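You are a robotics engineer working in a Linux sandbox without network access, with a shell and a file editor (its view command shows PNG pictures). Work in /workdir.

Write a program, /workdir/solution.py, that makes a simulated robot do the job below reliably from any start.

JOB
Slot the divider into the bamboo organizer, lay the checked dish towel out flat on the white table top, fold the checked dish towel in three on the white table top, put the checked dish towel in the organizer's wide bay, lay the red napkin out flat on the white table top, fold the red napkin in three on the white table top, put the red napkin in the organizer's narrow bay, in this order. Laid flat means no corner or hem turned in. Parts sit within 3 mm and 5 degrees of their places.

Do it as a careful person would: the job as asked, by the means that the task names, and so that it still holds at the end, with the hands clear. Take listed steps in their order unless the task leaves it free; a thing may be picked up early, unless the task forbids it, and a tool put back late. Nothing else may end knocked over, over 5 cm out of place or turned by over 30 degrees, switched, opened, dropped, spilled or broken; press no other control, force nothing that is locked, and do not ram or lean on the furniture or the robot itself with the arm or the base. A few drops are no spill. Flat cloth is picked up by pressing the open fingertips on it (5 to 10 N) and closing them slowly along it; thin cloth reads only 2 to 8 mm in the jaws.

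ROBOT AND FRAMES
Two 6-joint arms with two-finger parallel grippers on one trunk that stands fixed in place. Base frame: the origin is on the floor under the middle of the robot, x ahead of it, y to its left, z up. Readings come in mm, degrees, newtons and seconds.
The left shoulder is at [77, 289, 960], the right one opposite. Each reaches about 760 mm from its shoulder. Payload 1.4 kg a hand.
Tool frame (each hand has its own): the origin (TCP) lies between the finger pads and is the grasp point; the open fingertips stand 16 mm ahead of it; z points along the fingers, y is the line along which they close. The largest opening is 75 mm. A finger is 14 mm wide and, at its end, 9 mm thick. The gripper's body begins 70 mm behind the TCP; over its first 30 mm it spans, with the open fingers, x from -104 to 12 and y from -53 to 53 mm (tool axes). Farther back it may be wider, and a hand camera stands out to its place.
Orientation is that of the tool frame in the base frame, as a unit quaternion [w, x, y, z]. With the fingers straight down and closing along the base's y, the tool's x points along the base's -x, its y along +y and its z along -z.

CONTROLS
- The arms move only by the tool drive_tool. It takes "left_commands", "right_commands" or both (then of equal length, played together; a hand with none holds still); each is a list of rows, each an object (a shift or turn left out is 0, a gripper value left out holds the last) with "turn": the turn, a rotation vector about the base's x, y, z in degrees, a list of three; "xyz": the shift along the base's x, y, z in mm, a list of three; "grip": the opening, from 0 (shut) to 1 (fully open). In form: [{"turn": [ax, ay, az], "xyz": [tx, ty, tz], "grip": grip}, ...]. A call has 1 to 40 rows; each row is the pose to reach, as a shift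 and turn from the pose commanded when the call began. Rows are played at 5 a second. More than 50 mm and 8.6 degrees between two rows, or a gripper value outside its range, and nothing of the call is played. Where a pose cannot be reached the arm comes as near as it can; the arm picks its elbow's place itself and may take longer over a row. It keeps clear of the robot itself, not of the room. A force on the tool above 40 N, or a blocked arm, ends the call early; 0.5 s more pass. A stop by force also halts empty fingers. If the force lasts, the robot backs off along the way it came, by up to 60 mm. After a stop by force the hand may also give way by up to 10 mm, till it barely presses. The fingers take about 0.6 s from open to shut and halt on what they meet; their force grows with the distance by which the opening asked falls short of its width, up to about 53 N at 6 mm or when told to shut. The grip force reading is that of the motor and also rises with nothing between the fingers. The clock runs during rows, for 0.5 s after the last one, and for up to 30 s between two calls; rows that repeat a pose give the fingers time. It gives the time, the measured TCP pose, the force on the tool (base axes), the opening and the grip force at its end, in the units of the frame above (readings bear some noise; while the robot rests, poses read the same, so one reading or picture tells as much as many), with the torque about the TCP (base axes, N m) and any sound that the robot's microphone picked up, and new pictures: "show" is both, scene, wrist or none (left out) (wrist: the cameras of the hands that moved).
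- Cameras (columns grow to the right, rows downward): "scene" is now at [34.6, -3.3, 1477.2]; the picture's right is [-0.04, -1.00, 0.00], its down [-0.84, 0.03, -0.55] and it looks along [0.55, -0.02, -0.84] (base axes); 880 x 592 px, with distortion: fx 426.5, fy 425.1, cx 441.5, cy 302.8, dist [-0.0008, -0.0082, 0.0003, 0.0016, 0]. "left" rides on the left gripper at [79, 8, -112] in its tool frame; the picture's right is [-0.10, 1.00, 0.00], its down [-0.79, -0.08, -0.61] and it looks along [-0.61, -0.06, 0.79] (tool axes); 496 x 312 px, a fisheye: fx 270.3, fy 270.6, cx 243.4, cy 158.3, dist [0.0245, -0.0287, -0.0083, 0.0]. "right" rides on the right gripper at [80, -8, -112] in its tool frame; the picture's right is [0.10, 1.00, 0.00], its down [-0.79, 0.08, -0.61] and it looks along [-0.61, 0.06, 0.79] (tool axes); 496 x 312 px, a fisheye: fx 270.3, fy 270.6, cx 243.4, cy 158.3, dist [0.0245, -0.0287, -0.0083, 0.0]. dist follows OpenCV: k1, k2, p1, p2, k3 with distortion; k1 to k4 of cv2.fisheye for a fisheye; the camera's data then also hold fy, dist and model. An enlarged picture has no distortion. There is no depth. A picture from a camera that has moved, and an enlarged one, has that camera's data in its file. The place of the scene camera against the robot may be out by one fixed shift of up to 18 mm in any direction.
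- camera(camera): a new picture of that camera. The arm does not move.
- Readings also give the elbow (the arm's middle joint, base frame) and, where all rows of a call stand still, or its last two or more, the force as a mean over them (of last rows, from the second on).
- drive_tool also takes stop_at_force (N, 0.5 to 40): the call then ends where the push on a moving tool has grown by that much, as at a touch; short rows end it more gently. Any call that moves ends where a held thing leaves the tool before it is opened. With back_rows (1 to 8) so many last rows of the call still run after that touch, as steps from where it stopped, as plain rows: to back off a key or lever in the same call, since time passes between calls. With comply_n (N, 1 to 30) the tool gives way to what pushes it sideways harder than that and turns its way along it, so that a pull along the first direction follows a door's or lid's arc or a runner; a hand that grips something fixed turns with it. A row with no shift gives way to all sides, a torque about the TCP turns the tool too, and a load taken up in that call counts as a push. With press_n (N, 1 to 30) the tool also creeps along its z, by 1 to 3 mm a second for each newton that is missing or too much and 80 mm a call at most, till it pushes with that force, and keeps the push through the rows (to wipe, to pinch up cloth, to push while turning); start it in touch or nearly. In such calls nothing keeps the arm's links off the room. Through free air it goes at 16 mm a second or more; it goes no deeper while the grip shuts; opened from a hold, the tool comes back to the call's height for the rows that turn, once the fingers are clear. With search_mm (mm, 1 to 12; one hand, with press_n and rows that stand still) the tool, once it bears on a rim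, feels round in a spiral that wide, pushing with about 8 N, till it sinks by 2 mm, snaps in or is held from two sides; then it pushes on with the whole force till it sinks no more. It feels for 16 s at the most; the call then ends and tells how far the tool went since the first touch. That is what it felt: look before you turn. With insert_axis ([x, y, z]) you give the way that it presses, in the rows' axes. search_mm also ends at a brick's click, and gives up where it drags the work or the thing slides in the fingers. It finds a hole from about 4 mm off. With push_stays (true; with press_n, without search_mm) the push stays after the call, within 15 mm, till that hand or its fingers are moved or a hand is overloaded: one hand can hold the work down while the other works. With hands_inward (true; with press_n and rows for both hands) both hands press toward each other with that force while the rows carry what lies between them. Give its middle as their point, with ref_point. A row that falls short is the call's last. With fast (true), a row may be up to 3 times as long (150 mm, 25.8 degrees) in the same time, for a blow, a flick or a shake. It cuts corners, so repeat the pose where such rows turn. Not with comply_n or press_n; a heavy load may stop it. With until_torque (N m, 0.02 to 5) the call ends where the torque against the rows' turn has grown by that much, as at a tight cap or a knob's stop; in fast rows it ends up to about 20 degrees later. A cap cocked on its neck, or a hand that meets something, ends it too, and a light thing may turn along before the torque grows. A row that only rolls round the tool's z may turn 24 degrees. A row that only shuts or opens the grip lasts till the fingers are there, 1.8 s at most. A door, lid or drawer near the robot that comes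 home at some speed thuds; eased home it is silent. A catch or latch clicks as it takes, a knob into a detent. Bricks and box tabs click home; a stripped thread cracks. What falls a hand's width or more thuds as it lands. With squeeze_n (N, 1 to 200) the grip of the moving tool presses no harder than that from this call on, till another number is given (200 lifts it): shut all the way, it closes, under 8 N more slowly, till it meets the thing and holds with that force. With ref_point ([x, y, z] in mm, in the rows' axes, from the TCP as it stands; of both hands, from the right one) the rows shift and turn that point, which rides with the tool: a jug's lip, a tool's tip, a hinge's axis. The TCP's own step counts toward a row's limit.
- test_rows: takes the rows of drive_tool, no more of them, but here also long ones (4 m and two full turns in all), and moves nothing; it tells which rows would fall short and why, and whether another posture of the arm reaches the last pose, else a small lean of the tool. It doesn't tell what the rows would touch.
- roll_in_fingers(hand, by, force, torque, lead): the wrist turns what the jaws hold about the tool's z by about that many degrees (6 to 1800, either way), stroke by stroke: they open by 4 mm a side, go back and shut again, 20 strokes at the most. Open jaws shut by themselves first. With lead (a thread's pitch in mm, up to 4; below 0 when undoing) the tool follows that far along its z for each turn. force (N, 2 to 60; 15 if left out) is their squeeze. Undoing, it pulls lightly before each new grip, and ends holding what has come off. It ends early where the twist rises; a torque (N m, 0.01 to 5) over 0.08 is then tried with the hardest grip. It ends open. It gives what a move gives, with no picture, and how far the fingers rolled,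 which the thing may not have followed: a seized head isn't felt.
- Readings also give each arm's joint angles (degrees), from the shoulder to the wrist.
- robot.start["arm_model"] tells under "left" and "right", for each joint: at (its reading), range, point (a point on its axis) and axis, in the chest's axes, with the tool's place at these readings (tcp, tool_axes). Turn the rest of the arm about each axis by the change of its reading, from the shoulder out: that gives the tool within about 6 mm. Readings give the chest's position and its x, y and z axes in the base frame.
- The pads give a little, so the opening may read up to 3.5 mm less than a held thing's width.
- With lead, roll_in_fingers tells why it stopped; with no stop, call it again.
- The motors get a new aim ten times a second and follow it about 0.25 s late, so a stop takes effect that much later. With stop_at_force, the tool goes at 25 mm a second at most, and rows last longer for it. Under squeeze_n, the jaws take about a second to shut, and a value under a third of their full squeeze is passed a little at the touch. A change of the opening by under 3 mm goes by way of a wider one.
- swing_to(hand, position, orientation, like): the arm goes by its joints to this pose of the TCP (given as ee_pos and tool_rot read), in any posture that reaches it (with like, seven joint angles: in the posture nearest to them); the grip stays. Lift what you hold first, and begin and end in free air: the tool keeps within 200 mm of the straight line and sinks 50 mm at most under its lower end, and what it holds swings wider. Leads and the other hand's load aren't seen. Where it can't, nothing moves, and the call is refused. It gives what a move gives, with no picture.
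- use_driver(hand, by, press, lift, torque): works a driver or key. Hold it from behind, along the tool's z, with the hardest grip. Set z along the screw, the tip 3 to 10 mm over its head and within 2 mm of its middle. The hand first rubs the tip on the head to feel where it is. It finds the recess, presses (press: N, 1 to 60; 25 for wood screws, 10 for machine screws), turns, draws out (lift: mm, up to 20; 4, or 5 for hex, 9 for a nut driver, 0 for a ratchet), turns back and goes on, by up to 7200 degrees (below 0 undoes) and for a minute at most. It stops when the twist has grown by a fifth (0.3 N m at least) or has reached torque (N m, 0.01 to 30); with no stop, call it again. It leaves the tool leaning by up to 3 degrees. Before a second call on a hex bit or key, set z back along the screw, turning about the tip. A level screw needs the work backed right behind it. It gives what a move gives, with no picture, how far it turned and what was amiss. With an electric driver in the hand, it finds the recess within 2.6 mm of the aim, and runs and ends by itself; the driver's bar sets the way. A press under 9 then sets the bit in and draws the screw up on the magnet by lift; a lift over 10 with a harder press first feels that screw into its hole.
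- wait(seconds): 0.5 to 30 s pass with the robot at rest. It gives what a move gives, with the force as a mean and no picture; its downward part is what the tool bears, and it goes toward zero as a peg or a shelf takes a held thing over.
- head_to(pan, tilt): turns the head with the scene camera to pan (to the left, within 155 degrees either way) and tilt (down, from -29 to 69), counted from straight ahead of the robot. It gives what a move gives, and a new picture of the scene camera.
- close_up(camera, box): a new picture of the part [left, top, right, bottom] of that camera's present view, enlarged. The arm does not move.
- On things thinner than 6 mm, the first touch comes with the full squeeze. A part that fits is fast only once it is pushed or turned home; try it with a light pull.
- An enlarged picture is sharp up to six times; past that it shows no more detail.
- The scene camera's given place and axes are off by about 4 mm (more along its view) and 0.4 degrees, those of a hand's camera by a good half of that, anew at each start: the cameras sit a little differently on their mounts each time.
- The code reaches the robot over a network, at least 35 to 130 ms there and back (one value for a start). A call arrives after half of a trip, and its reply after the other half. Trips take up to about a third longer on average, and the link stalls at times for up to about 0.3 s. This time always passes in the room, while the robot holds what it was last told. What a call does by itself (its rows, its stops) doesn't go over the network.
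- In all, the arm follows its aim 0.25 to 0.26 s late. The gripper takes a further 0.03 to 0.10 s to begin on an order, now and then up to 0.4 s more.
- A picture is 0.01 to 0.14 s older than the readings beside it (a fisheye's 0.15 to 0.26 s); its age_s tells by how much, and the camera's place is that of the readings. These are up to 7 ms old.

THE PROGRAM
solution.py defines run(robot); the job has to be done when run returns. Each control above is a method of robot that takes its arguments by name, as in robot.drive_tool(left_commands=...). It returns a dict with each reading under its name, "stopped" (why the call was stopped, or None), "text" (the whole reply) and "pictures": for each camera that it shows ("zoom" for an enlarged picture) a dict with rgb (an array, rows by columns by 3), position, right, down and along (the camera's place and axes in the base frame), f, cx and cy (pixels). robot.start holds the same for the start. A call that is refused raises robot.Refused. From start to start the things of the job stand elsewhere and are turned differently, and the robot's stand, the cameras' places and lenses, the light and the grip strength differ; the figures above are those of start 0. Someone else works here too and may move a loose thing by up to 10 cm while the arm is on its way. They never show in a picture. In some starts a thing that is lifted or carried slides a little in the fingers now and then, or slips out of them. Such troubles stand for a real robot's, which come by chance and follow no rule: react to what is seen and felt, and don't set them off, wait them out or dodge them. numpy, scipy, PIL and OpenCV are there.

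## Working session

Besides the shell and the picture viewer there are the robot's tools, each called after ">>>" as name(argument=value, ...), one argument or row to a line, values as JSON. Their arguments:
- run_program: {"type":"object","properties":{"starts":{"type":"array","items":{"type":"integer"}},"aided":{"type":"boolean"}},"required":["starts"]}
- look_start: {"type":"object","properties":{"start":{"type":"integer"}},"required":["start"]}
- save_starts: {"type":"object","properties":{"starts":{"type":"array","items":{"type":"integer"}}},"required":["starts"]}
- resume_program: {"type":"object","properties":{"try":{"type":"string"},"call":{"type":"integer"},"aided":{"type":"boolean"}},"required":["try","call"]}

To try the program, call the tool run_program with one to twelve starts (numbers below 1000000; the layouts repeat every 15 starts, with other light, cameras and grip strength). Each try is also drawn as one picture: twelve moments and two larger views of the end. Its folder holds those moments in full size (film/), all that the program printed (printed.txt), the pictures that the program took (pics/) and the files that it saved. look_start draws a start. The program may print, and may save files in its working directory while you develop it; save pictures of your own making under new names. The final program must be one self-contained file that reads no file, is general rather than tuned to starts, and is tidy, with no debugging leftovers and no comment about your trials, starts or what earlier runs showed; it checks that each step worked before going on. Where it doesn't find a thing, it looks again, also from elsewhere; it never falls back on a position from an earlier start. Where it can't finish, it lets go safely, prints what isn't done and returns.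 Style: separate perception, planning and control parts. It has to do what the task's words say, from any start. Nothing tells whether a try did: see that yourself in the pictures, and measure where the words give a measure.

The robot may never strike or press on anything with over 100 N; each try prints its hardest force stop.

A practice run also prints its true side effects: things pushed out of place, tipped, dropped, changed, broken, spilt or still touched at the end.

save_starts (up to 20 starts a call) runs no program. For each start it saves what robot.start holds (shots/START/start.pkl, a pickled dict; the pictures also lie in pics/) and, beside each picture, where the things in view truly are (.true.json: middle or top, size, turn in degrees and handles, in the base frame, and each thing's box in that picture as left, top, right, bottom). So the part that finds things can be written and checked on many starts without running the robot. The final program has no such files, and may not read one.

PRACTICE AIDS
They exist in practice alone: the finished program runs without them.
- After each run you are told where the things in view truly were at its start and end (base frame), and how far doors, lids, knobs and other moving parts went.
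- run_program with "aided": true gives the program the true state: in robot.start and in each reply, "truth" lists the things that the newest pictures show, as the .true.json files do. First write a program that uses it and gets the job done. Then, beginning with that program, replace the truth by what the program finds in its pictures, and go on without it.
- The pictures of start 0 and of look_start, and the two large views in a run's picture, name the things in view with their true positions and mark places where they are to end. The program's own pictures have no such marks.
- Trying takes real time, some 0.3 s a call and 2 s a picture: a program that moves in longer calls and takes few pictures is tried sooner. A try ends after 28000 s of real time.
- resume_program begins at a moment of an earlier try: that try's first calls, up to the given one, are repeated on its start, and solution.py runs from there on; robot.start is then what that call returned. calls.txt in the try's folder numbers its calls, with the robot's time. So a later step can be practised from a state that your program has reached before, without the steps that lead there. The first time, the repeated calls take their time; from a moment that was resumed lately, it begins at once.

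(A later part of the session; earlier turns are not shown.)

```bash
cd /workdir; cat src/b_see.py
```

```text
# ---------------------------------------------------------------------------------------------
# The things of the job
# ---------------------------------------------------------------------------------------------

ORGANIZER_SIZE = np.array([314.0, 298.0, 45.0])
ORGANIZER_WALL, ORGANIZER_FLOOR, SLOT_OFFSET = 7.0, 5.0, 23.0
RIM = ORGANIZER_SIZE[2] - ORGANIZER_FLOOR
DIVIDER_SIZE = np.array([298.0, 8.0, 52.0])
REST_SIZE = np.array([140.0, 44.0, 22.0])
REST_FLOOR = 6.0
TABLE_HEIGHT, TABLE_FACE = 740.0, 18.5


@dataclass(frozen=True)
class Cloth:
    name: str
    length: float
    width: float
    checked: bool
    wide_bay: bool


TOWEL = Cloth("checked dish towel", 382.0, 262.0, True, True)
NAPKIN = Cloth("red napkin", 243.0, 243.0, False, False)


@dataclass
class Box:
    centre: np.ndarray
    rot: np.ndarray
    size: np.ndarray

    SIGNS = np.array([[i, j, k] for i in (-1, 1) for j in (-1, 1) for k in (-1, 1)])
    EDGES = np.array([(a, b) for a, b in combinations(range(8), 2) if a ^ b in (1, 2, 4)])

    @classmethod
    def standing(cls, xy, foot, yaw, size):
        return cls(at_height(xy, foot + size[2] / 2), turn(UP, yaw), size)

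    @property
    def yaw(self):
        return bearing(self.rot[:, 0])

    @property
    def foot(self):
        return self.centre[2] - self.size[2] / 2

    def point(self, local):
        return self.centre + np.asarray(local, float) @ self.rot.T

    def moved(self, shift, pitch=0.0, yaw=0.0):
        """The box shifted along its own axes and turned about them."""
        return Box(self.point(shift), self.rot @ turn([0, 1, 0], pitch) @ turn(UP, yaw), self.size)

    def offset(self, other):
        """Where another box's middle lies along this box's axes."""
        return (other.centre - self.centre) @ self.rot

    def corners(self):
        return self.point(self.SIGNS * self.size / 2)

    def distance(self, points):
        return norm(np.maximum(np.abs((points - self.centre) @ self.rot) - self.size / 2, 0))

    def outside(self, origin, rays):
        """The angle (radians) by which each ray from the origin passes outside the box's silhouette."""
        corners = unit(self.corners() - origin)
        planes = unit(np.cross(corners[self.EDGES[:, 0]], corners[self.EDGES[:, 1]]))
        sides = planes @ corners.T
        planes = np.vstack([planes[sides.max(1) < 1e-7], -planes[sides.min(1) > -1e-7]])
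        return (rays @ planes.T).max(1)


# ---------------------------------------------------------------------------------------------
# Perception
# ---------------------------------------------------------------------------------------------

class Picture:
    """A camera's picture with its optics, and its colours measured against the white table."""

    def __init__(self, data):
        self.origin = np.array(data["position"], float)
        self.axes = np.array([data["right"], data["down"], data["along"]], float)
        self.focal = data["f"]
        self.matrix = np.array([[data["f"], 0, data["cx"]], [0, data.get("fy", data["f"]), data["cy"]], [0, 0, 1.0]])
        self.distortion = np.array(data.get("dist", np.zeros(5)), float)
        self.lens = cv2.fisheye if data.get("model") == "fisheye" else cv2
        self.rgb = cv2.GaussianBlur(np.asarray(data["rgb"], np.float32), (0, 0), 0.8)
        logs = np.log(self.rgb + 4)
        blue = logs[..., 2][self.rgb.max(2) < 250]
        low, high = np.percentile(blue, [85, 97])
        logs -= np.median(logs[(logs[..., 2] >= low) & (logs[..., 2] <= high)], axis=0)
        self.warm, self.red, self.light = logs[..., 0] - logs[..., 2], logs[..., 0] - logs[..., 1], logs.mean(2)

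    def remount(self, read, true, slip):
        """Put a hand's camera where it is with the hand at `true` rather than at `read`, and slipped on its mount."""
        change = true.rot @ read.rot.T
        self.origin = true.tip + change @ (self.origin - read.tip) + true.rot @ slip
        self.axes = self.axes @ change.T
        return self

    def project(self, points):
        local = ((np.reshape(points, (-1, 3)) - self.origin) @ self.axes.T)
        local[:, 2] = np.maximum(local[:, 2], 1e-3)
        pixels = self.lens.projectPoints(local[:, None], np.zeros(3), np.zeros(3), self.matrix, self.distortion)[0]
        return pixels.reshape(np.shape(points)[:-1] + (2,))

    def rays(self, pixels):
        flat = self.lens.undistortPoints(np.array(pixels, float).reshape(-1, 1, 2), self.matrix, self.distortion)[:, 0]
        return unit(np.c_[flat, np.ones(len(flat))] @ self.axes)

    @staticmethod
    def sample(layer, pixels):
        return ndimage.map_coordinates(layer, [pixels[..., 1], pixels[..., 0]], order=1, cval=np.nan)

    def wood(self):
        return (self.warm > 0.45) & (self.red < 0.62 * self.warm) & (self.light > -1.9)


class TopView:
    """A picture redrawn as seen from above on a level plane: rows run along x, columns along y."""

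    def __init__(self, picture, low, high, level, step=1.0):
        self.low, self.step = np.floor(np.asarray(low, float)[:2]), step
        xs, ys = (np.arange(self.low[i], high[i], step) for i in (0, 1))
        self.points = np.dstack(np.meshgrid(xs, ys, indexing="ij") + (np.full((len(xs), len(ys)), level),))
        pixels = picture.project(self.points)
        layers = [picture.sample(layer, pixels) for layer in (picture.warm, picture.red, picture.light)]
        self.seen = np.isfinite(layers[0])
        self.warm, self.red, self.light = (np.nan_to_num(layer).astype(np.float32) for layer in layers)
        self.wood = (self.warm > 0.45) & (self.red < 0.62 * self.warm) & (self.light > -1.9)

    def disc(self, radius):
        size = 2 * int(round(radius / self.step)) + 1
        return cv2.getStructuringElement(cv2.MORPH_ELLIPSE, (size, size))

    def morph(self, mask, operation, radius):
        pad = int(radius / self.step) + 2
        done = cv2.morphologyEx(np.pad(mask, pad).astype(np.uint8), operation, self.disc(radius))
        return done[pad:-pad, pad:-pad] > 0

    def outlines(self, mask, least_area):
        """Counter-clockwise outlines of the mask's patches, the largest first."""
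        found = cv2.findContours(mask.astype(np.uint8), cv2.RETR_EXTERNAL, cv2.CHAIN_APPROX_NONE)[0]
        lines = [self.low + self.step * contour[:, 0, ::-1] for contour in found]
        lines = [line if area(line) > 0 else line[::-1] for line in lines if abs(area(line)) >= least_area]
        return sorted(lines, key=area, reverse=True)

    def dye(self, cloth):
        """From 0 to 1, how strongly each cell shows the cloth's colour."""
        return np.clip(-self.warm / 0.6 if cloth.checked else (self.red - 0.55 * np.clip(self.warm, 0, 0.9)) / 0.5, 0, 1)

    def cloth_mask(self, cloth):
        dye = self.dye(cloth)
        if not cloth.checked:
            return self.morph(self.morph(dye > 0.5, cv2.MORPH_CLOSE, 4 + self.step), cv2.MORPH_OPEN, 1)
        blue = self.morph((dye > 0.75) & (self.light < -0.5), cv2.MORPH_OPEN, 1)
        hem_line = cv2.morphologyEx(self.light + self.warm, cv2.MORPH_BLACKHAT, self.disc(2)) > 0.2
        hem_line &= ~self.morph(self.morph(self.warm > 0.35, cv2.MORPH_OPEN, 2), cv2.MORPH_DILATE, 9)
        tinged = (hem_line | ((dye > 0.22) & (self.light < -0.2))) & self.morph(blue, cv2.MORPH_DILATE, 23)
        return self.morph(self.morph(tinged, cv2.MORPH_CLOSE, 13), cv2.MORPH_OPEN, 1)


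def area(line):
    return 0.5 * np.sum(line[:, 0] * np.roll(line[:, 1], -1) - line[:, 1] * np.roll(line[:, 0], -1))


def least_rectangle(points):
    """Centre, side lengths (the longer first) and bearing of the longer side."""
    centre, sides, angle = cv2.minAreaRect(np.asarray(points, np.float32))
    return np.array(centre), np.sort(sides)[::-1], wrap(angle + (0 if sides[0] >= sides[1] else 90), 180)


def robust_fit(misses, guess, spread, scales, firm=lambda values: [], start=None):
    """The values near `guess` that make most of `misses(values)` and all of `firm(values)` small."""
    guess = np.asarray(guess, float)
    values = guess if start is None else start
    for scale in scales:
        def cost(trial):
            miss = misses(trial) / scale
            return np.r_[0.5 * np.sign(miss) * np.sqrt(np.log1p(miss ** 2)), (trial - guess) / spread, firm(trial)]
        values = optimize.least_squares(cost, values, x_scale=spread, xtol=1e-4, ftol=1e-4, max_nfev=30).x
    return values


def wood_patches(view, eye, least_radius, apart_from=None):
    """Centre, sides and bearing of each wooden patch that lies wholly in the view, the largest first."""
    wood = ndimage.binary_fill_holes(view.wood)
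    if apart_from:
        wood &= apart_from.outside(eye, unit(view.points.reshape(-1, 3) - eye)).reshape(wood.shape) > 0.006
    lines = view.outlines(view.morph(wood, cv2.MORPH_OPEN, least_radius), 3000)
    patches = [least_rectangle(line) for line in lines if line[:, 1].max() < view.points[0, -1, 1] - view.step]
    return [(centre - 0.03 * (centre - eye[:2]), sides, yaw) for centre, sides, yaw in patches]


def wood_edge_rays(picture):
    """Rays through the edges where wood stands against the white table."""
    wood = picture.wood()
    found = cv2.findContours(wood.astype(np.uint8), cv2.RETR_LIST, cv2.CHAIN_APPROX_NONE)[0]
    cells = np.vstack([np.zeros((1, 2), int)] + [contour[::3, 0] for contour in found if len(contour) > 30])
    slope = np.gradient(cv2.GaussianBlur(wood.astype(np.float32), (0, 0), 2.5))
    outward = -unit(np.c_[slope[1][cells[:, 1], cells[:, 0]], slope[0][cells[:, 1], cells[:, 0]]])
    steps = np.linspace(-4, 4, 17)
    across = cells[:, None] + outward[:, None] * steps[:, None]
    blue, warm, light = (picture.sample(layer, across) for layer in (picture.rgb[..., 2], picture.warm, picture.light))
    clear = np.isfinite(blue).all(1) & (np.abs(warm[:, -1]) < 0.3) & (light[:, -1] > -1.0) & (blue[:, -1] > 1.5 * blue[:, 0])
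    clear[0] = False
    rise = np.clip(np.diff(blue[clear]), 0, None) ** 3
    offset = rise @ (steps[1:] + steps[:-1]) / 2 / rise.sum(1)
    return picture.rays(cells[clear] + outward[clear] * offset[:, None]) if clear.any() else np.zeros((0, 3))


def shade_edge_rays(picture, box):
    """Rays through the edges within wood that run like the box's silhouette, with the lighter side inward."""
    down, right = (ndimage.gaussian_filter(picture.light, 1.2, order=order) for order in ((1, 0), (0, 1)))
    edges = cv2.Canny(*((1000 * slope).astype(np.int16) for slope in (right, down)), 7, 12, L2gradient=True)
    rows, columns = np.nonzero((edges > 0) & ndimage.binary_erosion(picture.wood(), iterations=3))
    cells, lighter = np.c_[columns, rows][::3], unit(np.c_[right[rows, columns], down[rows, columns]])[::3]
    if not len(cells):
        return np.zeros((0, 3))
    rays = picture.rays(cells)
    inward = box.outside(picture.origin, rays) - box.outside(picture.origin, picture.rays(cells + lighter))
    return rays[inward * picture.focal > 0.75]


def fit_boxes(picture, boxes_for, guess, spread, gate, against_wood=False):
    """Fit boxes to the wood's outline; gives the values and the length of outline (mm) that agrees.

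    Only edges within `gate` mm of the first guess's silhouette count.
    """
    rays = wood_edge_rays(picture)
    if against_wood:
        rays = np.vstack([rays, shade_edge_rays(picture, boxes_for(guess)[0])])
    distance = norm(boxes_for(guess)[0].centre - picture.origin)

    def misses(values):
        return distance * np.min([box.outside(picture.origin, rays) for box in boxes_for(values)], axis=0)

    rays = rays[np.abs(misses(guess)) < gate]
    if len(rays) < 20:
        return np.asarray(guess, float), 0.0
    values = robust_fit(misses, guess, np.asarray(spread, float), (gate / 3, 2.0, 0.7))
    return values, np.sum(np.abs(misses(values)) < 1.5) * 3 * distance / picture.focal


def front_edge(view):
    """The x of the table's front edge, which the camera sees with the board's face below it."""
    profile = np.median(view.light[:, np.abs(view.points[0, :, 1]) < 300], axis=1)
    last_dark = np.nonzero(profile[:int(200 / view.step)] < -0.45)[0]
    if not len(last_dark):
        raise Setback("the table's front edge is not in view")
    return view.points[last_dark[-1], 0, 0] + TABLE_FACE


def slot_side(picture, organizer):
    """1 or -1: to which side of the organizer's middle the slot's ribs stand on its far wall."""
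    def ribbing(side):
        across, height = np.meshgrid(side * SLOT_OFFSET + np.arange(-16.0, 16.0), np.arange(-8.0, 16.0, 2))
        wall = np.full(across.shape, ORGANIZER_SIZE[0] / 2 - ORGANIZER_WALL - 5)
        light = picture.sample(picture.light, picture.project(organizer.point(np.dstack([wall, across, height]))))
        return np.nanmean(np.abs(np.diff(np.nanmean(light, axis=0))))
    return max((1, -1), key=ribbing)


def divider_in_rest(values, level):
    """The divider and its rest for their place, their yaw and how far the rest is off the divider's middle."""
    x, y, yaw, slid = values
    return [Box.standing([x, y], level + REST_FLOOR, yaw, DIVIDER_SIZE),
            Box.standing([x, y] + heading(yaw) * slid, level, yaw, REST_SIZE)]


def fit_divider(picture, guess, gate):
    """The upright divider near a guess, also against wood; gives its box and the length of outline that agrees."""
    def boxes_for(values):
        return [guess.moved(values[:3], *values[3:])]

    values, agreeing = fit_boxes(picture, boxes_for, np.zeros(5), [8, 1.0, 0.2, 0.1, 0.4], gate, against_wood=True)
    return boxes_for(values)[0], agreeing


def camera_slip(picture, pose):
    """How far (tool axes) a hand's camera sits from its given place, judged by where it sees the shut fingertips."""
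    steps = np.arange(-12.0, 12.01, 0.25)

    def brightening(start, way):
        points = pose.tip + (np.array(start, float) + steps[:, None] * way) @ pose.rot.T
        return np.gradient(ndimage.gaussian_filter1d(picture.sample(picture.light, picture.project(points)), 2))

    slopes = [brightening([7, 0, back], [0, 1, 0]) for back in (-6, -9, -12)]
    aside = np.median([steps[np.argmin(slope)] + steps[np.argmax(slope)] for slope in slopes]) / 2
    slip = -np.array([0, aside, steps[np.argmax(brightening([7, aside, 0], UP))]])
    sight = unit((pose.tip - picture.origin) @ pose.rot)
    return slip - (slip @ sight) * sight


def fit_arm_errors(errors, views, touches, organizer):
    """Set an arm's error model from (read pose, picture) views of the organizer and read poses on the table."""
    sights = []
    for pose, picture in views:
        rays = wood_edge_rays(picture)
        near = np.abs(organizer.outside(picture.origin, rays)) < 0.2
        sights.append((pose, errors.effects(pose), (picture.origin - pose.tip) @ pose.rot, rays[near] @ pose.rot))

    def misses(values):
        angles = []
        for pose, effects, origin, rays in sights:
            true = displaced(pose, effects @ values)
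            angles.append(organizer.outside(true.tip + true.rot @ origin, rays @ true.rot.T))
        return np.degrees(np.concatenate(angles))

    def agreement(values, scale):
        return np.sum(np.exp(-(misses(values) / scale) ** 2))

    heights = [(pose.tip[2] - organizer.foot, errors.effects(pose)[2]) for pose in touches]
    twists = [np.r_[0, 0, 0, wrist, np.zeros(6)] for wrist in product(np.arange(-7.5, 8.0, 2.5), repeat=3)]
    starts = [errors.values] + ([] if touches else sorted(twists, key=lambda values: -agreement(values, 1.5))[:4])
    fits = [robust_fit(misses, np.zeros(len(errors.SPREAD)), errors.SPREAD, (1.5, 0.6, 0.3),
                       lambda trial: [3 * (height + effect @ trial) for height, effect in heights], start)
            for start in starts]
    values = max(fits, key=lambda fit: agreement(fit, 0.4))
    if agreement(values, 0.4) < 250:
        raise Setback(f"the {errors.hand} hand's camera does not see enough of the organizer")
    errors.values = values


@dataclass
class Corner:
    point: np.ndarray
    outward: np.ndarray
    flaw: float


def resampled(line):
    """A closed outline, lightly smoothed, with a point every mm."""
    line = ndimage.gaussian_filter1d(line.astype(float), 1.0, axis=0, mode="wrap")
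    run = np.r_[0, np.cumsum(norm(np.roll(line, -1, 0) - line))]
    marks = np.arange(0, run[-1], 1.0)
    return np.c_[tuple(np.interp(marks, run, np.r_[line[:, i], line[0, i]]) for i in (0, 1))]


def find_corners(line, reach=30):
    """Places where two straight stretches of the outline meet at about a right angle."""
    before, after = unit(np.roll(line, 20, 0) - line), unit(np.roll(line, -20, 0) - line)
    convex = after[:, 0] * before[:, 1] - after[:, 1] * before[:, 0] > 0
    bend = np.where(convex, 180 - np.degrees(np.arccos(np.clip(np.sum(before * after, 1), -1, 1))), 0)
    corners = []
    for i in np.nonzero((bend > 45) & (bend == ndimage.maximum_filter1d(bend, 31, mode="wrap")))[0]:
        middles, edges, wobble = [], [], 0.0
        for way in (-1, 1):
            stretch = line[(i + way * np.arange(5, reach)) % len(line)]
            middles.append(stretch.mean(0))
            along = np.linalg.svd(stretch - middles[-1], full_matrices=False)[2][0]
            edges.append(along * np.sign(along @ (stretch[-1] - stretch[0])))
            wobble += np.std((stretch - middles[-1]) @ leftward(along))
        angle = np.degrees(np.arccos(np.clip(edges[0] @ edges[1], -1, 1)))
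        if not 40 < angle < 135:
            continue
        point = middles[0] + edges[0] * np.linalg.solve(np.c_[edges[0], -edges[1]], middles[1] - middles[0])[0]
        blunt = norm(line - point).min()
        flaw = abs(angle - 90) / 12 + wobble / 1.2 + max(blunt - 2, 0) / 2.5
        corners.append(Corner(point if blunt < 5 else line[i], -unit(edges[0] + edges[1]), flaw))
    return corners


@dataclass
class Sheet:
    """A rectangle on the table: `depth` long away from the robot (`ahead`), `span` long to the left (`across`)."""
    centre: np.ndarray
    yaw: float
    depth: float
    span: float

    SIGNS = ((-1, -1), (1, -1), (1, 1), (-1, 1))

    @classmethod
    def along(cls, line):
        """The rectangle that an outline follows for the most part."""
        centre, _, yaw = least_rectangle(line)
        yaw = wrap(yaw, 90)
        for _ in range(3):
            axes = np.array([heading(yaw), heading(yaw + 90)])
            local = (line - centre) @ axes.T
            half = np.percentile(np.abs(local), 90, axis=0)
            offsets, slopes, weights = np.zeros((2, 2)), [], []
            for axis, (end, sign) in product((0, 1), enumerate((-1, 1))):
                side = local[(sign * local[:, axis] > 0) & (np.abs(local[:, 1 - axis]) < 0.75 * half[1 - axis])]
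                slope, offsets[axis, end] = np.polyfit(side[:, 1 - axis], side[:, axis], 1) if len(side) > 9 else (0, 0)
                slopes.append(slope if axis else -slope)
                weights.append(half[1 - axis] ** 2)
            centre = centre + offsets.mean(1) @ axes
            yaw += np.degrees(np.average(slopes, weights=weights))
        return cls(centre, yaw, *(offsets[:, 1] - offsets[:, 0]))

    @property
    def ahead(self):
        return heading(self.yaw)

    @property
    def across(self):
        return heading(self.yaw + 90)

    def point(self, ahead, across):
        return self.centre + ahead * self.ahead + across * self.across

    def corners(self):
        return np.array([self.point(ahead * self.depth / 2, across * self.span / 2) for ahead, across in self.SIGNS])

    def beyond(self, points):
        """How far each point lies outside the rectangle; negative inside."""
        local = (points - self.centre) @ np.c_[self.ahead, self.across]
        return (np.abs(local) - [self.depth / 2, self.span / 2]).max(-1)


def signed_depth(line, point):
    """How far inside a closed line a point lies; negative outside."""
    return cv2.pointPolygonTest(np.asarray(line, np.float32), tuple(map(float, point[:2])), True)


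class Sighting:
    """A cloth as the scene camera sees it."""

    def __init__(self, cloth, view, line):
        self.cloth, self.view = cloth, view
        self.line = resampled(line)
        self.cover = area(self.line) / (cloth.length * cloth.width)
        self.middle = self.line.mean(0)
        self.sheet = Sheet.along(self.line)
        self.corners = find_corners(self.line)

    def depth(self, point):
        return signed_depth(self.line, point)

    def inset(self, point, inward, depth):
        """The place on the line through `point` that lies this deep inside the outline."""
        places = point + np.arange(-25.0, 45.0)[:, None] * inward
        return next((place for place in places if self.depth(place) >= depth), point + depth * inward)

    def corner_toward(self, way):
        """The corner that best stands for the cloth's own corner in this direction; else the outline's tip there."""
        tip = self.line[np.argmax(self.line @ way)]
        choice = [corner for corner in self.corners if corner.outward @ way > 0.35] + [Corner(tip, way, 5.0)]
        return max(choice, key=lambda corner: corner.point @ way + 40 * corner.outward @ way - 25 * corner.flaw)

    def turned(self):
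        """By how much a fairly spread cloth is turned from lying with its long hems across."""
        sheet = self.sheet
        lengthwise = self.cloth.length > self.cloth.width and sheet.depth > sheet.span + 40
        return (sheet.yaw - lengthwise * np.copysign(90, sheet.yaw)) * (self.cover > 0.5)

    def own_corners(self):
        """The cloth's four corners, in the sheet's order; None where one is missing or blunt."""
        sharp = [corner.point for corner in self.corners if corner.flaw < 3.5]
        found = [min(sharp, key=lambda point: norm(point - place), default=np.zeros(2)) for place in self.sheet.corners()]
        return np.array(found) if norm(found - self.sheet.corners()).max() < 25 else None

    def slack(self):
        """By how many mm the cloth falls short of lying flat: a hump, a pleat or a turned hem shortens it."""
        corners = self.own_corners()
        if corners is None:
            return np.inf
        sizes = np.array([self.cloth.width, self.cloth.length])
        short = np.r_[np.tile(sizes, 2) - norm(np.roll(corners, -1, 0) - corners), sizes - [self.sheet.depth, self.sheet.span]]
        return max(short.max(), max(abs(signed_depth(corners, point)) for point in self.line[::3]) - 2)

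    def fold_error(self):
        """By how many mm the outline differs from that of the cloth folded in three."""
        strip = Sheet(self.sheet.centre, self.sheet.yaw, self.cloth.width + 4, self.cloth.length / 3 + 2)
        return max(abs(self.sheet.span - strip.span), abs(self.sheet.depth - strip.depth), strip.beyond(self.line).max())


def hidden_by_fingers(points, origin, pose, opening):
    """Which points the hand's own fingers hide from its camera."""
    eye, local = (origin - pose.tip) @ pose.rot, (points - pose.tip) @ pose.rot
    share = (eye[0] - 4) / np.maximum(eye[0] - local[..., 0], 1e-3)
    crossing = eye + (local - eye) * share[..., None]
    height, aside = -crossing[..., 2], np.abs(crossing[..., 1])
    return (height > 55) | ((height > -4) & (aside < opening / 2 + 9 + 0.6 * height))


def match_views(sighting, picture, pose, opening, level, reach=18):
    """By how much the hand's camera sees the cloth round the fingertips shifted, and how well it matches."""
    spot, half = pose.tip[:2], 60 if sighting.cloth.checked else 100
    close = TopView(picture, np.floor(spot) - half, np.floor(spot) + half + 0.5, level)
    foreign = close.morph(close.wood | ((close.light < -1.1) & (close.dye(sighting.cloth) < 0.3)), cv2.MORPH_DILATE, 3)
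    usable = close.seen & ~foreign & ~hidden_by_fingers(close.points, picture.origin, pose, opening)
    weight = (usable * np.exp(-norm(close.points[..., :2] - spot) ** 2 / (half ** 2 / 2))).astype(np.float32)
    weight /= max(weight.sum(), 1e-6)
    patch = cv2.GaussianBlur(close.dye(sighting.cloth), (0, 0), 1.5)
    patch -= np.sum(weight * patch)
    first = np.round(close.low - sighting.view.low).astype(int) - reach
    size = 2 * (half + reach) + 1
    known = cv2.warpAffine(cv2.GaussianBlur(sighting.view.dye(sighting.cloth), (0, 0), 1.5),
                           np.array([[1.0, 0, -first[1]], [0, 1.0, -first[0]]]), (size, size))
    mean, square, joint = (cv2.matchTemplate(a, b, cv2.TM_CCORR)
                             for a, b in ((known, weight), (known ** 2, weight), (known, weight * patch)))
    likeness = joint / np.sqrt((square - mean ** 2 + 1e-3) * (np.sum(weight * patch ** 2) + 1e-3))
    shifts = reach - np.dstack(np.mgrid[:2 * reach + 1, :2 * reach + 1])
    best = np.unravel_index(np.argmax(likeness - 0.06 * (norm(shifts) / reach) ** 2), likeness.shape)
    return shifts[best].astype(float), float(likeness[best])
```

```bash
cd /workdir; cat src/e_look.py src/f_div.py src/g_cloth.py; cat dev/dbg.py
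```

```text
# ---------------------------------------------------------------------------------------------
# Looking about
# ---------------------------------------------------------------------------------------------

class Station:
    """The robot at its table: it looks, and keeps what it has found."""
    GAZES = ((0.0, 56.0), (-25.0, 54.0), (25.0, 54.0), (0.0, 44.0))

    def __init__(self, robot):
        self.arms = Arms(robot)
        self.gaze = self.scene = self.organizer = self.rest = self.front = self.slot = None
        self.level = TABLE_HEIGHT

    @property
    def obstacles(self):
        return [box for box in (self.organizer, self.rest) if box]

    def overview(self):
        self.scene = Picture(self.arms.call("camera", camera="scene")["pictures"]["scene"])
        return self.scene

    def close_up(self, points, margin=10):
        pixels, size = self.scene.project(np.array(points, float)), np.array(self.scene.rgb.shape[1::-1])
        box = np.r_[np.clip(pixels.min(0) - margin, 0, size - 20), np.clip(pixels.max(0) + margin, 20, size)]
        return Picture(self.arms.call("close_up", camera="scene", box=[int(v) for v in box])["pictures"]["zoom"])

    def whole_view(self):
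        return TopView(self.scene, (200, -650), (950, 600), self.level, 3.0)

    def search(self, find, *what):
        """Take the hands out of the view and find a thing; where it is not found, look again with the head turned."""
        self.arms.park()
        for gaze in self.GAZES:
            if gaze != self.gaze:
                self.arms.call("head_to", pan=gaze[0], tilt=gaze[1])
                self.gaze = gaze
            self.overview()
            try:
                return find(*what)
            except Setback:
                if gaze == self.GAZES[-1]:
                    raise

    def find_organizer(self):
        """Fit the organizer where it last stood, else wherever a wooden patch of its size shows."""
        guesses = [[*box.centre[:2], box.yaw] for box in [self.organizer] if box]
        for centre, sides, yaw in wood_patches(self.whole_view(), self.scene.origin, 45):
            if norm(sides - ORGANIZER_SIZE[:2] - 20) < 70:
                guesses.append([*centre, wrap(yaw, 90)])
        for x, y, yaw in guesses:
            picture = self.close_up(Box.standing([x, y], self.level, yaw, ORGANIZER_SIZE + 20).corners())
            values, agreeing = fit_boxes(picture, lambda v: [Box.standing(v[:2], v[3], v[2], ORGANIZER_SIZE)],
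                                         [x, y, yaw, self.level], [20, 20, 5, 0.01 if self.organizer else 15], 30)
            if agreeing > 600:
                self.organizer, self.level = Box.standing(values[:2], values[3], values[2], ORGANIZER_SIZE), values[3]
                return picture
        raise Setback("the organizer is not in view")

    def survey(self):
        """Find the organizer, the side of its slot and the table's front edge."""
        picture = self.find_organizer()
        self.slot = slot_side(picture, self.organizer)
        self.front = front_edge(self.whole_view())

    def loose_wood(self):
        return wood_patches(self.whole_view(), self.scene.origin, 6, self.organizer)

    def find_divider(self):
        """The divider and the rest in which it stands."""
        for centre, sides, yaw in self.loose_wood():
            if 200 < sides[0] < 360 and 25 < sides[1] < 110:
                guess = [*centre, yaw, 0]
                picture = self.close_up(divider_in_rest(guess, self.level)[0].corners(), 20)
                values, agreeing = fit_boxes(picture, lambda v: divider_in_rest(v, self.level), guess, [20, 20, 5, 20], 25)
                if agreeing > 380:
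                    return divider_in_rest(values, self.level)
        raise Setback("the divider is not in view")

    def find_rest(self):
        """Note where the empty rest stands, if it shows."""
        for centre, sides, yaw in self.loose_wood():
            if norm(sides - REST_SIZE[:2] - 12) < 30:
                picture = self.close_up(Box.standing(centre, self.level, yaw, REST_SIZE + 30).corners())
                values, agreeing = fit_boxes(picture, lambda v: [Box.standing(v[:2], self.level, v[2], REST_SIZE)],
                                             [*centre, yaw], [10, 10, 5], 15)
                if agreeing > 150:
                    self.rest = Box.standing(values[:2], self.level, values[2], REST_SIZE)

    def measure_divider(self, guess, gate):
        self.overview()
        return fit_divider(self.close_up(guess.corners(), 15 + gate // 2), guess, gate)

    def seat(self):
        """The divider as it stands in the slot."""
        height = ORGANIZER_FLOOR + (DIVIDER_SIZE[2] - ORGANIZER_SIZE[2]) / 2
        return Box(self.organizer.point([0, self.slot * SLOT_OFFSET, height]), self.organizer.rot, DIVIDER_SIZE)

    def bay(self, cloth):
        """The floor of the bay that the cloth belongs in."""
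        side = -self.slot if cloth.wide_bay else self.slot
        wall = side * (ORGANIZER_SIZE[1] / 2 - ORGANIZER_WALL)
        divider = self.slot * SLOT_OFFSET + side * DIVIDER_SIZE[1] / 2
        return Sheet(self.organizer.point([0, (wall + divider) / 2, 0])[:2], self.organizer.yaw,
                     ORGANIZER_SIZE[0] - 2 * ORGANIZER_WALL, abs(wall - divider))

    def home(self, cloth):
        return home_sheet(cloth, self.organizer, self.rest, self.front)

    def find_cloth(self, cloth, height=1.0):
        """The cloth's outline, taken to lie this high over the table."""
        view = TopView(self.scene, (200, -650), (950, 600), self.level + height, 3.0)
        lines = view.outlines(view.cloth_mask(cloth), 1500)
        if not lines:
            raise Setback(f"the {cloth.name} is not in view")
        points = np.vstack([line for line in lines if norm(line.mean(0) - lines[0].mean(0)) < cloth.length])
        low, high = points.min(0) - 35, points.max(0) + 35
        self.picture = self.close_up([[x, y, self.level + height] for x in (low[0], high[0]) for y in (low[1], high[1])], 0)
        view = TopView(self.picture, low, high, self.level + height)
        lines = view.outlines(view.cloth_mask(cloth), 1500)
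        if not lines:
            raise Setback(f"the {cloth.name} is not clear in the picture")
        return Sighting(cloth, view, lines[0])

    def free_spot(self, wish):
        """The bare place on the table nearest to `wish`."""
        view = self.whole_view()
        bare = view.seen & (np.abs(view.warm) < 0.2) & (view.light > -0.7)
        places = view.points[view.morph(view.morph(bare, cv2.MORPH_CLOSE, 3), cv2.MORPH_ERODE, 36)][:, :2]
        if not len(places):
            raise Setback("there is no bare place on the table")
        return places[np.argmin(norm(places - wish))]


# ---------------------------------------------------------------------------------------------
# The job: getting ready and slotting the divider
# ---------------------------------------------------------------------------------------------

def calibrate(station, hand):
    """Learn an arm's errors from its camera's views of the organizer and a touch on the table."""
    arms, views = station.arms, []
    errors = arms.errors[hand] = ArmErrors(hand)
    station.search(station.find_organizer)
    centre, spot = station.organizer.centre, station.free_spot([360, 130 * SIDE[hand] + 50])
    if norm(centre - FOOT[hand]) < 600:
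        stands = [(-155, 0, 250, 0, 8), (-35, 0, 160, 0, 0), (-90, 110, 170, -25, 0), (-10, 220, 130, -75, 0)]
    else:
        stands = [(-130, 340, 170, -60, 20), (0, 320, 130, -85, 20), (-5, 220, 130, -70, 30), (-90, 200, 190, -55, 35)]
    for x, y, height, yaw, pitch in stands:
        tip = at_height(centre[:2] + [x, y], station.level + height)
        arms.move({hand: [Pose(tip, pointing(yaw, pitch))]}, grips={hand: 0}, hold=1)
        views.append((arms.reading(hand), arms.hand_picture(hand)))
    errors.camera = np.median([camera_slip(picture, pose) for pose, picture in views], axis=0)
    for pose, picture in views:
        picture.remount(pose, pose, errors.camera)
    fit_arm_errors(errors, views, [], station.organizer)
    down = Pose(at_height(spot, station.level), pointing(azimuth(hand, spot)))
    arms.move({hand: [down.shifted(UP * 130), down.shifted(UP * 22)]}, [FAST, CARRY])
    arms.touch_down([hand], 7)
    fit_arm_errors(errors, views, [arms.reading(hand)], station.organizer)
    arms.shift({hand: UP * 15})


def take_divider(station):
    """Grip the divider's top edge and lift it out of its rest; gives it as carried."""
    arms = station.arms
    divider, station.rest = station.search(station.find_divider)
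    grasp = plan_divider_grasp(divider)
    if grasp is None:
        raise Setback("the divider is out of reach")
    back = -grasp.open_pose.rot[:, 2]
    hover = grasp.open_pose.shifted(25 * (back + UP))
    arms.move({"right": [hover.shifted(70 * UP + 40 * back), hover]}, [FAST, CARRY], {"right": 46}, hold=2)
    for _ in range(2):
        arms.move({"right": [grasp.open_pose]}, SLOW, hold=1)
    closing = [arms.aim("right", grasp.open_pose.toward(grasp.shut_pose, share)) for share in np.arange(1, 7) / 6]
    arms.play({"right": closing}, {"right": [42, 38, 34, 30, 26, 22]})
    held, upward = grasp.shut_pose, grasp.divider.rot[:, 2]
    for _ in range(4):
        arms.move({"right": [held]}, SLOW, hold=2)
        arms.stand(["right"], 5, {"right": [17, 12, 6, 0, 0]})
        log('closed', arms.opening("right"), (arms.pose("right").tip - held.tip) @ grasp.divider.rot)
        if arms.opening("right") > 11:
            held = held.shifted(5 * upward)
        elif arms.opening("right") > 4 and (arms.pose("right").tip - held.tip) @ upward < 4:
            break
        arms.stand(["right"], 2, {"right": 22})
    else:
        raise Setback("the fingers do not shut well on the divider")
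    arms.move({"right": [held.shifted(UP * 30), held.shifted(UP * 100)]}, [25, CARRY])
    if not 4 < arms.opening("right") < 11:
        raise Setback("the divider is not in the hand")
    return Carried(held, grasp.divider)


def bring(arms, carried, boxes, speed, hold=0):
    arms.move({"right": [carried.pose(box) for box in boxes]}, speed, hold=hold)


def true_up(station, carried):
    """Level the carried divider on the organizer's floor, then look how it sits in the hand over the slot."""
    arms, seat = station.arms, station.seat()
    slantwise = seat.moved([0, -station.slot * SLOT_OFFSET, 0], yaw=40)
    bring(arms, carried, [slantwise.moved(UP * height) for height in (110, 12)], CARRY, hold=1)
    arms.touch_down(["right"], 6)
    touching = arms.pose("right").shifted(UP * PRESS_GIVE)
    carried = Carried(touching, slantwise.moved(slantwise.offset(carried.box(touching)) * [1, 1, 0]))
    bring(arms, carried, [slantwise.moved(UP * (RIM + 25))], CARRY)
    bring(arms, carried, [seat.moved(UP * (RIM + height)) for height in (20, 12)], [CARRY, SLOW], hold=2)
    arms.call("wait", seconds=0.5)
    expected = carried.box(arms.pose("right"))
    seen, agreeing = station.measure_divider(expected, 20)
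    if agreeing < 100:
        raise Setback("the divider is not seen in the hand")
    return Carried(arms.pose("right"), expected.moved(expected.offset(seen) * [1, 0.3, 0] + [1.5, 0, 0]))


def ease_in(station, carried):
    """Lead the divider's near end into the slot, then let the far end follow; tells whether it reached the floor."""
    arms, seat = station.arms, station.seat()
    for _ in range(2):
        bring(arms, carried, [leading_end(seat, 13, -6.5)], SLOW, hold=1)
    bring(arms, carried, [leading_end(seat, 1, 5.5), leading_end(seat, -5, 8)], 15, hold=2)
    ahead = seat.offset(carried.box(arms.pose("right")))[0]
    bring(arms, carried, [seat.moved([ahead + 0.5, 0, RIM - 12], pitch=-1), seat.moved([ahead + 1, 0, 8])], 20)
    for press in (6, 11, 16):
        arms.touch_down(["right"], press)
        offset = seat.offset(carried.box(arms.pose("right")))
        if offset[2] < 0.5:
            return abs(offset[1]) < 4.5
    return False


def slot_divider(station):
    """Take the divider from its rest and seat it in the organizer's slot."""
    arms, carried = station.arms, take_divider(station)
    for _ in range(4):
        carried = true_up(station, carried)
        if ease_in(station, carried):
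            break
        arms.shift({"right": UP * (RIM + 30)}, 25)
    else:
        raise Setback("the divider does not go into the slot")
    arms.stand(["right"], 2, {"right": 30})
    arms.shift({"right": UP * 50}, 80)
    station.search(station.find_organizer)
    station.find_rest()


# ---------------------------------------------------------------------------------------------
# The job: flattening, folding and stowing a cloth
# ---------------------------------------------------------------------------------------------

def set_down(station, goals, press):
    """Lower the fingertips from just above these poses till they press on the cloth."""
    station.arms.move({hand: [goal.shifted(UP * height) for height in (12, 6)] for hand, goal in goals.items()}, [60, SLOW])
    station.arms.touch_down(goals, press)


def land(station, sighting, goals, grips, press, thickness=1.0):
    """Set fingertips on the cloth, see through the hands' cameras where they truly are, and mend that."""
    arms = station.arms
    for hand in goals:
        arms.errors[hand].trim[:] = 0
    arms.approach({hand: goal.shifted(UP * 22) for hand, goal in goals.items()}, grips)
    set_down(station, goals, press)
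    for hand in goals:
        pose, trim = arms.pose(hand), arms.errors[hand].trim
        sunk = station.level + thickness / 2 + 7 * abs(pose.rot[2, 0]) - pose.tip[2]
        trim[2] = np.clip(sunk, -8, 8)
        shift, likeness = match_views(sighting, arms.hand_picture(hand), arms.pose(hand), arms.opening(hand),
                                      station.level + thickness)
        log('match', hand, shift, likeness, 'z', sunk, 'off', pose.tip[:2] - shift - goals[hand].tip[:2])
        if likeness < 0.45:
            raise Setback(f"the {sighting.cloth.name} is not where it was seen")
        if likeness > 0.75 and sunk > -12:
            trim[:2] = -shift
    astray = {hand: goal for hand, goal in goals.items() if norm((arms.pose(hand).tip - goal.tip)[:2]) > 4}
    if astray:
        arms.shift({hand: UP * 14 for hand in astray}, 60)
        set_down(station, astray, press)
        log('again', {hand: (arms.pose(hand).tip - goal.tip)[:2] for hand, goal in astray.items()})


def slide_cloth(station, sighting, ways, thickness=1.0, press=3.5):
    """Take the cloth along the table under the shut fingertips."""
    if ways is None:
        raise Setback(f"the {sighting.cloth.name} is out of reach")
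    log('slide', {hand: (way[0].tip[:2] - D['off'][:2], way[len(way) // 2 if way[0] is way[-1] else -1].tip[:2] - D['off'][:2]) for hand, way in ways.items()})
    land(station, sighting, {hand: way[0] for hand, way in ways.items()}, dict.fromkeys(ways, 0), press, thickness)
    station.arms.slide(ways, press)


def pinch_up(station, sighting, pinches, thickness=1.0, least=0.45):
    """Pinch the cloth with each hand; a hand that holds less than `least` lets go and tries again."""
    arms = station.arms
    for attempt, (roll, press) in enumerate(((0, 7), (-1.5, 9), (1.5, 9), (0, 12))):
        goals = {hand: pinch.pose(station.level + thickness / 2, roll - 3.5 * pinch.scoop) for hand, pinch in pinches.items()}
        press += thickness / 4
        if attempt:
            set_down(station, goals, press)
        else:
            land(station, sighting, goals, {hand: pinch.width for hand, pinch in pinches.items()}, press, thickness)
        arms.gather(pinches, press)
        log('pinched', {hand: arms.opening(hand) for hand in pinches}); [snap(arms, hand, 'pin') for hand in pinches]
        pinches = {hand: pinch for hand, pinch in pinches.items() if arms.opening(hand) < least}
        if not pinches:
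            return
        arms.smooth_out(pinches)
    raise Setback(f"the fingers do not get hold of the {sighting.cloth.name}")


def flatten(station, cloth):
    """Draw the corners out till the cloth lies flat in its place; gives it as last seen.

    Where that gains nothing, its near part is let hang over the table's edge, so that what is turned in falls open.
    """
    tried, best, idle, remedies = Counter(), 0.0, 0, 0
    for attempt in range(16):
        sighting, home = station.search(station.find_cloth, cloth), station.home(cloth)
        slack, corners = sighting.slack(), sighting.sheet.corners()
        placed = norm(corners - home.corners()).max() < 20 and corners[:, 0].min() > station.front + 3
        if slack < 5.5 + attempt / 4 and placed:
            return sighting
        idle, best = 0 if sighting.cover > best + 0.015 else idle + 1, max(best, sighting.cover)
        if not idle:
            tried.clear()
        squared = slack < 70 and abs(sighting.turned()) < 10
        ways = None
        if slack > 5.5 and (squared or (idle > 1 and sighting.cover > 0.7)):
            if remedies % 4 == 0:
                ways, best = plan_edge_hang(sighting, home, station.level, station.obstacles, station.front), 0.0
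            elif remedies % 4 < 3 and cloth.length - sighting.sheet.span > 10:
                ways = plan_stretch(sighting, station.level, station.obstacles, (-1) ** remedies)
            remedies += 1; log('edge', remedies, ways is not None)
        slide_cloth(station, sighting, ways or plan_slides(sighting, home, station.level, station.obstacles, station.front, tried))
    raise Setback(f"the {cloth.name} does not lie flat")


def fold_in_three(station, sighting):
    """Lift the flat cloth by the crease after its left third and lay that on the right hem."""
    arms, sheet = station.arms, sighting.sheet
    pinches = plan_crease_hold(sighting, station.level, station.obstacles)
    if pinches is None:
        raise Setback(f"the hands cannot reach both ends of the {sighting.cloth.name}'s crease")
    log('fold', {h: (p.spot - D['off'][:2], round(p.yaw), p.pitch) for h, p in pinches.items()})
    pinch_up(station, sighting, pinches)
    rise, over = fold_arc(sheet.span / 3)
    arms.move(carrying(pinches, sheet, rise, station.level), 70, hold=1)
    snap(arms, 'right', 'top'); log('top', np.array(truth(sighting.cloth.name)['corners']).astype(int).tolist())
    arms.move(carrying(pinches, sheet, over, station.level), 70, hold=1)
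    [snap(arms, hand, 'end') for hand in SIDE]; log('end', {h: (arms.pose(h).tip - D['off'], round(np.degrees(np.arcsin(arms.pose(h).rot[2, 1])))) for h in SIDE})
    arms.stand(SIDE, 2, dict.fromkeys(SIDE, 20))
    [snap(arms, hand, 'open') for hand in SIDE]
    arms.move(carrying(pinches, sheet, over[-1] + np.array([(-30, 0, 0), (-34, 35, 0)]), station.level), 60)


def take_strip(station, sighting):
    """Let the folded strip's end jut over the table's edge and clamp all its layers there; gives the place on the edge."""
    arms, sheet = station.arms, sighting.sheet
    ways = plan_overhang(sighting, station.level, station.obstacles, station.front)
    slide_cloth(station, sighting, ways, thickness=6)
    edge = at_height([station.front, sheet.centre[1]], station.level)
    poses, widths = scooping(edge)
    arms.move({"right": [arms.pose("right").shifted(UP * 25), poses[0]]}, CARRY, {"right": FULL_OPENING})
    arms.move({"right": poses[1:2]}, 60, hold=2)
    snap(arms, 'right', 'dip'); log('dip', arms.pose('right').tip - poses[1].tip, np.array(truth(sighting.cloth.name)['corners']).astype(int).tolist())
    arms.move({"right": poses[2:3]}, SLOW, hold=2)
    snap(arms, 'right', 'under')
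    arms.work_through("right", poses[2:], widths[2:])
    snap(arms, 'right', 'clamp'); log('clamped', arms.opening('right'))
    if arms.opening("right") < 2.0:
        raise Setback(f"the fingers do not get hold of the folded {sighting.cloth.name}")
    return edge


def stow(station, sighting):
    """Take the folded strip by its near end and lay it into its bay."""
    arms, bay = station.arms, station.bay(sighting.cloth)
    edge = take_strip(station, sighting)
    rising, crossing, laying = stowing_ways(edge, sighting.cloth, bay, station.level)
    arms.move({"right": rising}, 100, hold=2)
    side_view(arms, 'hang'); log('hang', arms.opening('right'), np.array(truth(sighting.cloth.name)['corners']).astype(int).tolist())
    arms.errors["right"].trim[:] = 0
    arms.move({"right": crossing}, CARRY, hold=2)
    zoom(station, 'over', (250, -480), (680, -150)); log('over', arms.pose('right').tip - D['off'], np.array(truth(sighting.cloth.name)['corners']).astype(int).tolist())
    arms.move({"right": laying}, 80, hold=2); log('laid', arms.pose('right').tip - D['off'])
    arms.stand(["right"], 3, {"right": 22})
    arms.shift({"right": UP * 70}, 60)


# ---- dev hooks
import os,time,pickle,traceback
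from PIL import Image
np.set_printoptions(precision=1,suppress=True,linewidth=220)
START=int(re.search(r'start(\d+)',os.getcwd()).group(1)) if re.search(r'start(\d+)',os.getcwd()) else 0
D=dict(n=0,t=0,t0=time.time(),k=0,truth={},off=np.zeros(3))
def log(*a):
    with open('log.txt','a') as f: print(f"[{D['n']} t={D['t']:.0f}]",*[round(float(x),2) if isinstance(x,(float,np.floating)) else str(x).replace("array","").replace("np.float64","") for x in a],file=f)
_call=Arms.call
def call(self,control,**a):
    r=_call(self,control,**a); D['n']+=1; D['t']=self.state['time']; D['arms']=self
    for t in r.get('truth',[]) or []: D['truth'][t['name']]=t
    if control=='drive_tool':
        for l in r['text'].split('\n'):
            if not any(k in l for k in ('time:','_ee_pos','_tool_rot','wrist_force','ft_torque','_opening','finger_force','joint angles','_elbow','chest','head pan','mean force','joints allow','stops so far','truth','picture','as was asked')): log('   !',l[:170])
    return r
Arms.call=call
_si=Setback.__init__
def _init(self,*a): Exception.__init__(self,*a); log('SETBACK',*a)
Setback.__init__=_init
def truth(name):
    for k,t in D['truth'].items():
        if name in k: return t
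def save(tag,im):
    D['k']+=1; Image.fromarray(np.ascontiguousarray(im)).save(f"d{D['k']:03d}_{D['n']}_{tag}.jpg",quality=88)
def top_rgb(pic,v):
    px=pic.project(v.points).astype(np.float32); return cv2.remap(pic.rgb,px[...,0],px[...,1],cv2.INTER_LINEAR).astype(np.uint8)[::-1,::-1].copy()
def draw(pic,s,marks=()):
    v=s.view; im=top_rgb(pic,v); H,W=im.shape[:2]; P=lambda p:(int(round(W-1-(p[1]-v.low[1]))),int(round(H-1-(p[0]-v.low[0]))))
    for p in s.line[::4]: cv2.circle(im,P(p),0,(0,255,0),-1)
    for c in s.corners:
        cv2.circle(im,P(c.point),3,(255,0,255),1); cv2.putText(im,f'{c.flaw:.1f}',P(c.point+c.outward*14+[0,10]),0,0.4,(255,0,0),1)
    return im
def over(pic,boxes,tag):
    im=pic.rgb.astype(np.uint8).copy()
    for b in boxes:
        c=b.corners()
        for i,j in Box.EDGES:
            for p in pic.project(np.linspace(c[i],c[j],2+int(norm(c[i]-c[j])/6))): cv2.circle(im,(int(round(p[0])),int(round(p[1]))),0,(0,255,0),-1)
    save(tag,im)
_find=Station.find_cloth
def find_cloth(self,cloth,*a):
    s=_find(self,cloth,*a); save('look'+cloth.name[0],draw(self.picture,s)); t=truth(cloth.name); h=s.sheet; o=D['off'][:2]
    log('look',cloth.name[:3],'cover',s.cover,'c',h.centre-o,np.array([h.depth,h.span]),'yaw',h.yaw,'slack',s.slack(),'fold',s.fold_error(),'| true',*([np.array(t['corners']).astype(int).tolist(),t['top_z']] if t else [])); return s
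Station.find_cloth=find_cloth
_survey=Station.survey
def survey(self):
    _survey(self); t=truth('bamboo org'); D['off']=self.organizer.centre-(t['centre'] if t else [485,-322,762])-[0,0,0.5]; log('survey',D['off'],self.slot,self.front-D['off'][0])
Station.survey=survey
_fd=fit_divider
def fit_divider(picture,guess,gate):
    b,ag=_fd(picture,guess,gate); over(picture,[b],'div'); t=truth('divider') or {}
    log('divider fit',(b.centre-guess.centre),ag,'meas',b.centre-D['off'],b.yaw,np.degrees(b.rot[2,0]),'true',t.get('centre'),t.get('yaw'),t.get('foot_top_z')); return b,ag
_fa=fit_arm_errors
def fit_arm_errors(e,v,t,o):
    _fa(e,v,t,o)
    if t: log('cal',e.hand,e.values)
def tlog(S,tag):
    S.overview(); log(tag,*[(np.array(t['centre'],int),int(t['yaw']),t['tilt'],np.array(t['foot_top_z'],int)) for t in (truth('divider'),truth('slotted') if tag[:4] in 'open clos lift' else truth('bamboo org')) if t],S.arms.force('right'),S.arms.opening('right'))
def snap(arms,hand,tag):
    save(tag+hand[0],arms.call('camera',camera=hand)['pictures'][hand]['rgb'][:230,40:450][::-1,::-1])
def zoom(S,tag,lo=(300,-150),hi=(620,280)):
    S.overview(); save(tag,S.close_up([[x+D['off'][0],y+D['off'][1],S.level] for x in (lo[0],hi[0]) for y in (lo[1],hi[1])]).rgb.astype(np.uint8)[::2,::2])
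def guarded(f):
    def run(robot):
        try: f(robot)
        except Exception: log(traceback.format_exc()[-900:]); print('EXC')
        log('end real',time.time()-D['t0'])
    return run
def keep(S,name='state'):
    pickle.dump(dict(n=D['n'],off=D['off'],plain={k:getattr(S,k) for k in('gaze','level','front','slot')},boxes={k:vars(getattr(S,k)) for k in('organizer','rest') if getattr(S,k)},err={h:vars(e) for h,e in S.arms.errors.items()}),open(name+'.pkl','wb')); log('keep',name)
def restore(robot,f):
    S=Station(robot); d=pickle.load(open(f,'rb')); vars(S).update(d['plain']); vars(S).update({k:Box(**v) for k,v in d['boxes'].items()}); D['off']=d['off']
    for h,e in d['err'].items(): vars(S.arms.errors[h]).update(e)
    return S
def variant():
    import fcntl
    with open('/workdir/dev/queue.txt','r+') as f:
        fcntl.flock(f,fcntl.LOCK_EX); L=f.read().strip().split('\n'); f.seek(0); f.truncate(); f.write('\n'.join(L[1:]))
    log(L[0]); return eval('dict('+L[0]+')')
def side_view(A,tag):
    save(tag,A.call('close_up',camera='scene',box=[290,190,590,490])['pictures']['zoom']['rgb'][::2,::2]); snap(A,'right',tag)
```

```bash
cd /workdir; cat dev/t46.py; cat dev/t45.py | head -40; cat dev/lg.sh; ls runs | tail -20; du -sh runs; df -h /workdir | tail -1
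```

```text
exec(open('dev/off.py').read())
org=Box.standing([485,-322],740,0,ORGANIZER_SIZE)
for y,depth,bay in ((0,266,Sheet(np.array([485,-260.]),0,300,161)),(70,245,Sheet(np.array([485,-406.]),0,300,115))):
  for yaw in (0,):
    sheet=Sheet(np.array([455.,y]),yaw,depth,130); e=np.array([295.,y,740])
    P,W=scooping(e); print([round(joint_room('right',p)) for p in P],[round((p.tip+p.rot@[[-100,12,-100,12],[53,53,-53,-53],[-116]*4]).T[:,0].min()) if 0 else round((p.tip+np.array([[x,y,-116] for x in (-104,12) for y in (-53,53)])@p.rot.T)[:,0].min()) for p in P],[round(stand_room(p)) for p in P])
    for w in stowing_ways(e,TOWEL if y==0 else NAPKIN,bay,740): print([(p.tip.round().tolist(),round(np.degrees(np.arcsin(p.rot[0,2]))),round(joint_room('right',p))) for p in w])
    print(P[1].rot[:,1],[(p.tip+p.rot[:,1]*w/2-e,p.tip-p.rot[:,1]*w/2-e) for p,w in zip(P,W)])
exec(open('dev/off.py').read())
org=Box.standing([485,-322],740,0,ORGANIZER_SIZE); rest=Box.standing([680,0],740,90,REST_SIZE); obs=[org,rest]
for cloth in (TOWEL,NAPKIN):
    home=home_sheet(cloth,org,rest,295); print(home)
    c=home.corners(); line=np.vstack([np.linspace(c[i],c[(i+1)%4],100) for i in range(4)])
    s=Sighting(cloth,None,line); print(s.sheet,s.slack())
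    for m in (0,):
        w=plan_edge_hang(s,home,740,obs,295); print(m,w and {h:(w[h][0].tip,w[h][6].tip,w[h][-1].tip) for h in w})
    p=plan_crease_hold(s,740,obs); print({h:(q.spot,q.yaw,q.pitch) for h,q in p.items()})
    rise,over=fold_arc(s.sheet.span/3); w=carrying(p,s.sheet,rise+over,740)
    for i in range(len(rise+over)):
        P={h:w[h][i] for h in w}; print(i,{h:(P[h].tip,round(np.degrees(np.arcsin(P[h].rot[2,1]))),round(joint_room(h,P[h]))) for h in P},round(arm_gap(P)))
#!/bin/bash
# lg.sh run regex [starts]
r=$1; x=$2; shift 2; cd /workdir/runs
for d in ${@:-$(ls -d ${r}_start* | sed 's/.*start//' | sort -n)}; do echo "== $d"; grep -v '^\s' ${r}_start$d/log.txt | grep -E "$x" | sed 's/(\[ *485 -322 *762\]), 0, 0, (\[740 785\])/O/; s/(\[/[/g; s/\])/]/g; s/  */ /g' | cut -c1-${W:-175}; done
041_start1
041_start26
041_start28
041_start31
041_start46
041_start7
042_start1
042_start26
042_start28
042_start31
042_start37
042_start46
042_start56
042_start7
043_start1
043_start26
043_start28
043_start31
043_start46
043_start7
1.2G	runs
/dev/vda        252G  2.7G   79G   4% /
```

>>> resume_program(
  try="043_start31",
  call=179,
  aided=true,
)

```text
start 31: the program ran to its end; ended at 667 s after 242 calls; force stops 0; side effects: none; picture: runs/044_start31/film.png
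truly, at the start (base frame, mm): bamboo divider middle [677.0, 41.0, 772.0], turned -92.0 degrees; checked dish towel middle [470.0, 49.0, 759.0]; white table top top [635.0, -22.0, 740.0], turned 90.0 degrees; organizer's wide bay top [485.0, -261.0, 744.0], turned 0.0 degrees; red napkin middle [466.0, 353.0, 762.0]; organizer's narrow bay top [485.0, -407.0, 744.0], turned 0.0 degrees; bamboo organizer middle [485.0, -322.0, 762.0], turned 0.0 degrees
truly, at the end (base frame, mm): bamboo divider middle [677.0, 41.0, 772.0], turned -92.0 degrees; checked dish towel middle [526.0, -263.0, 752.0]; white table top top [635.0, -22.0, 740.0], turned 90.0 degrees; red napkin middle [459.0, 124.0, 741.0]; organizer's narrow bay top [485.0, -407.0, 744.0], turned 0.0 degrees; slotted rest middle [677.0, 41.0, 751.0], turned -92.0 degrees; bamboo organizer middle [485.0, -322.0, 762.0], turned 0.0 degrees
EXC
```

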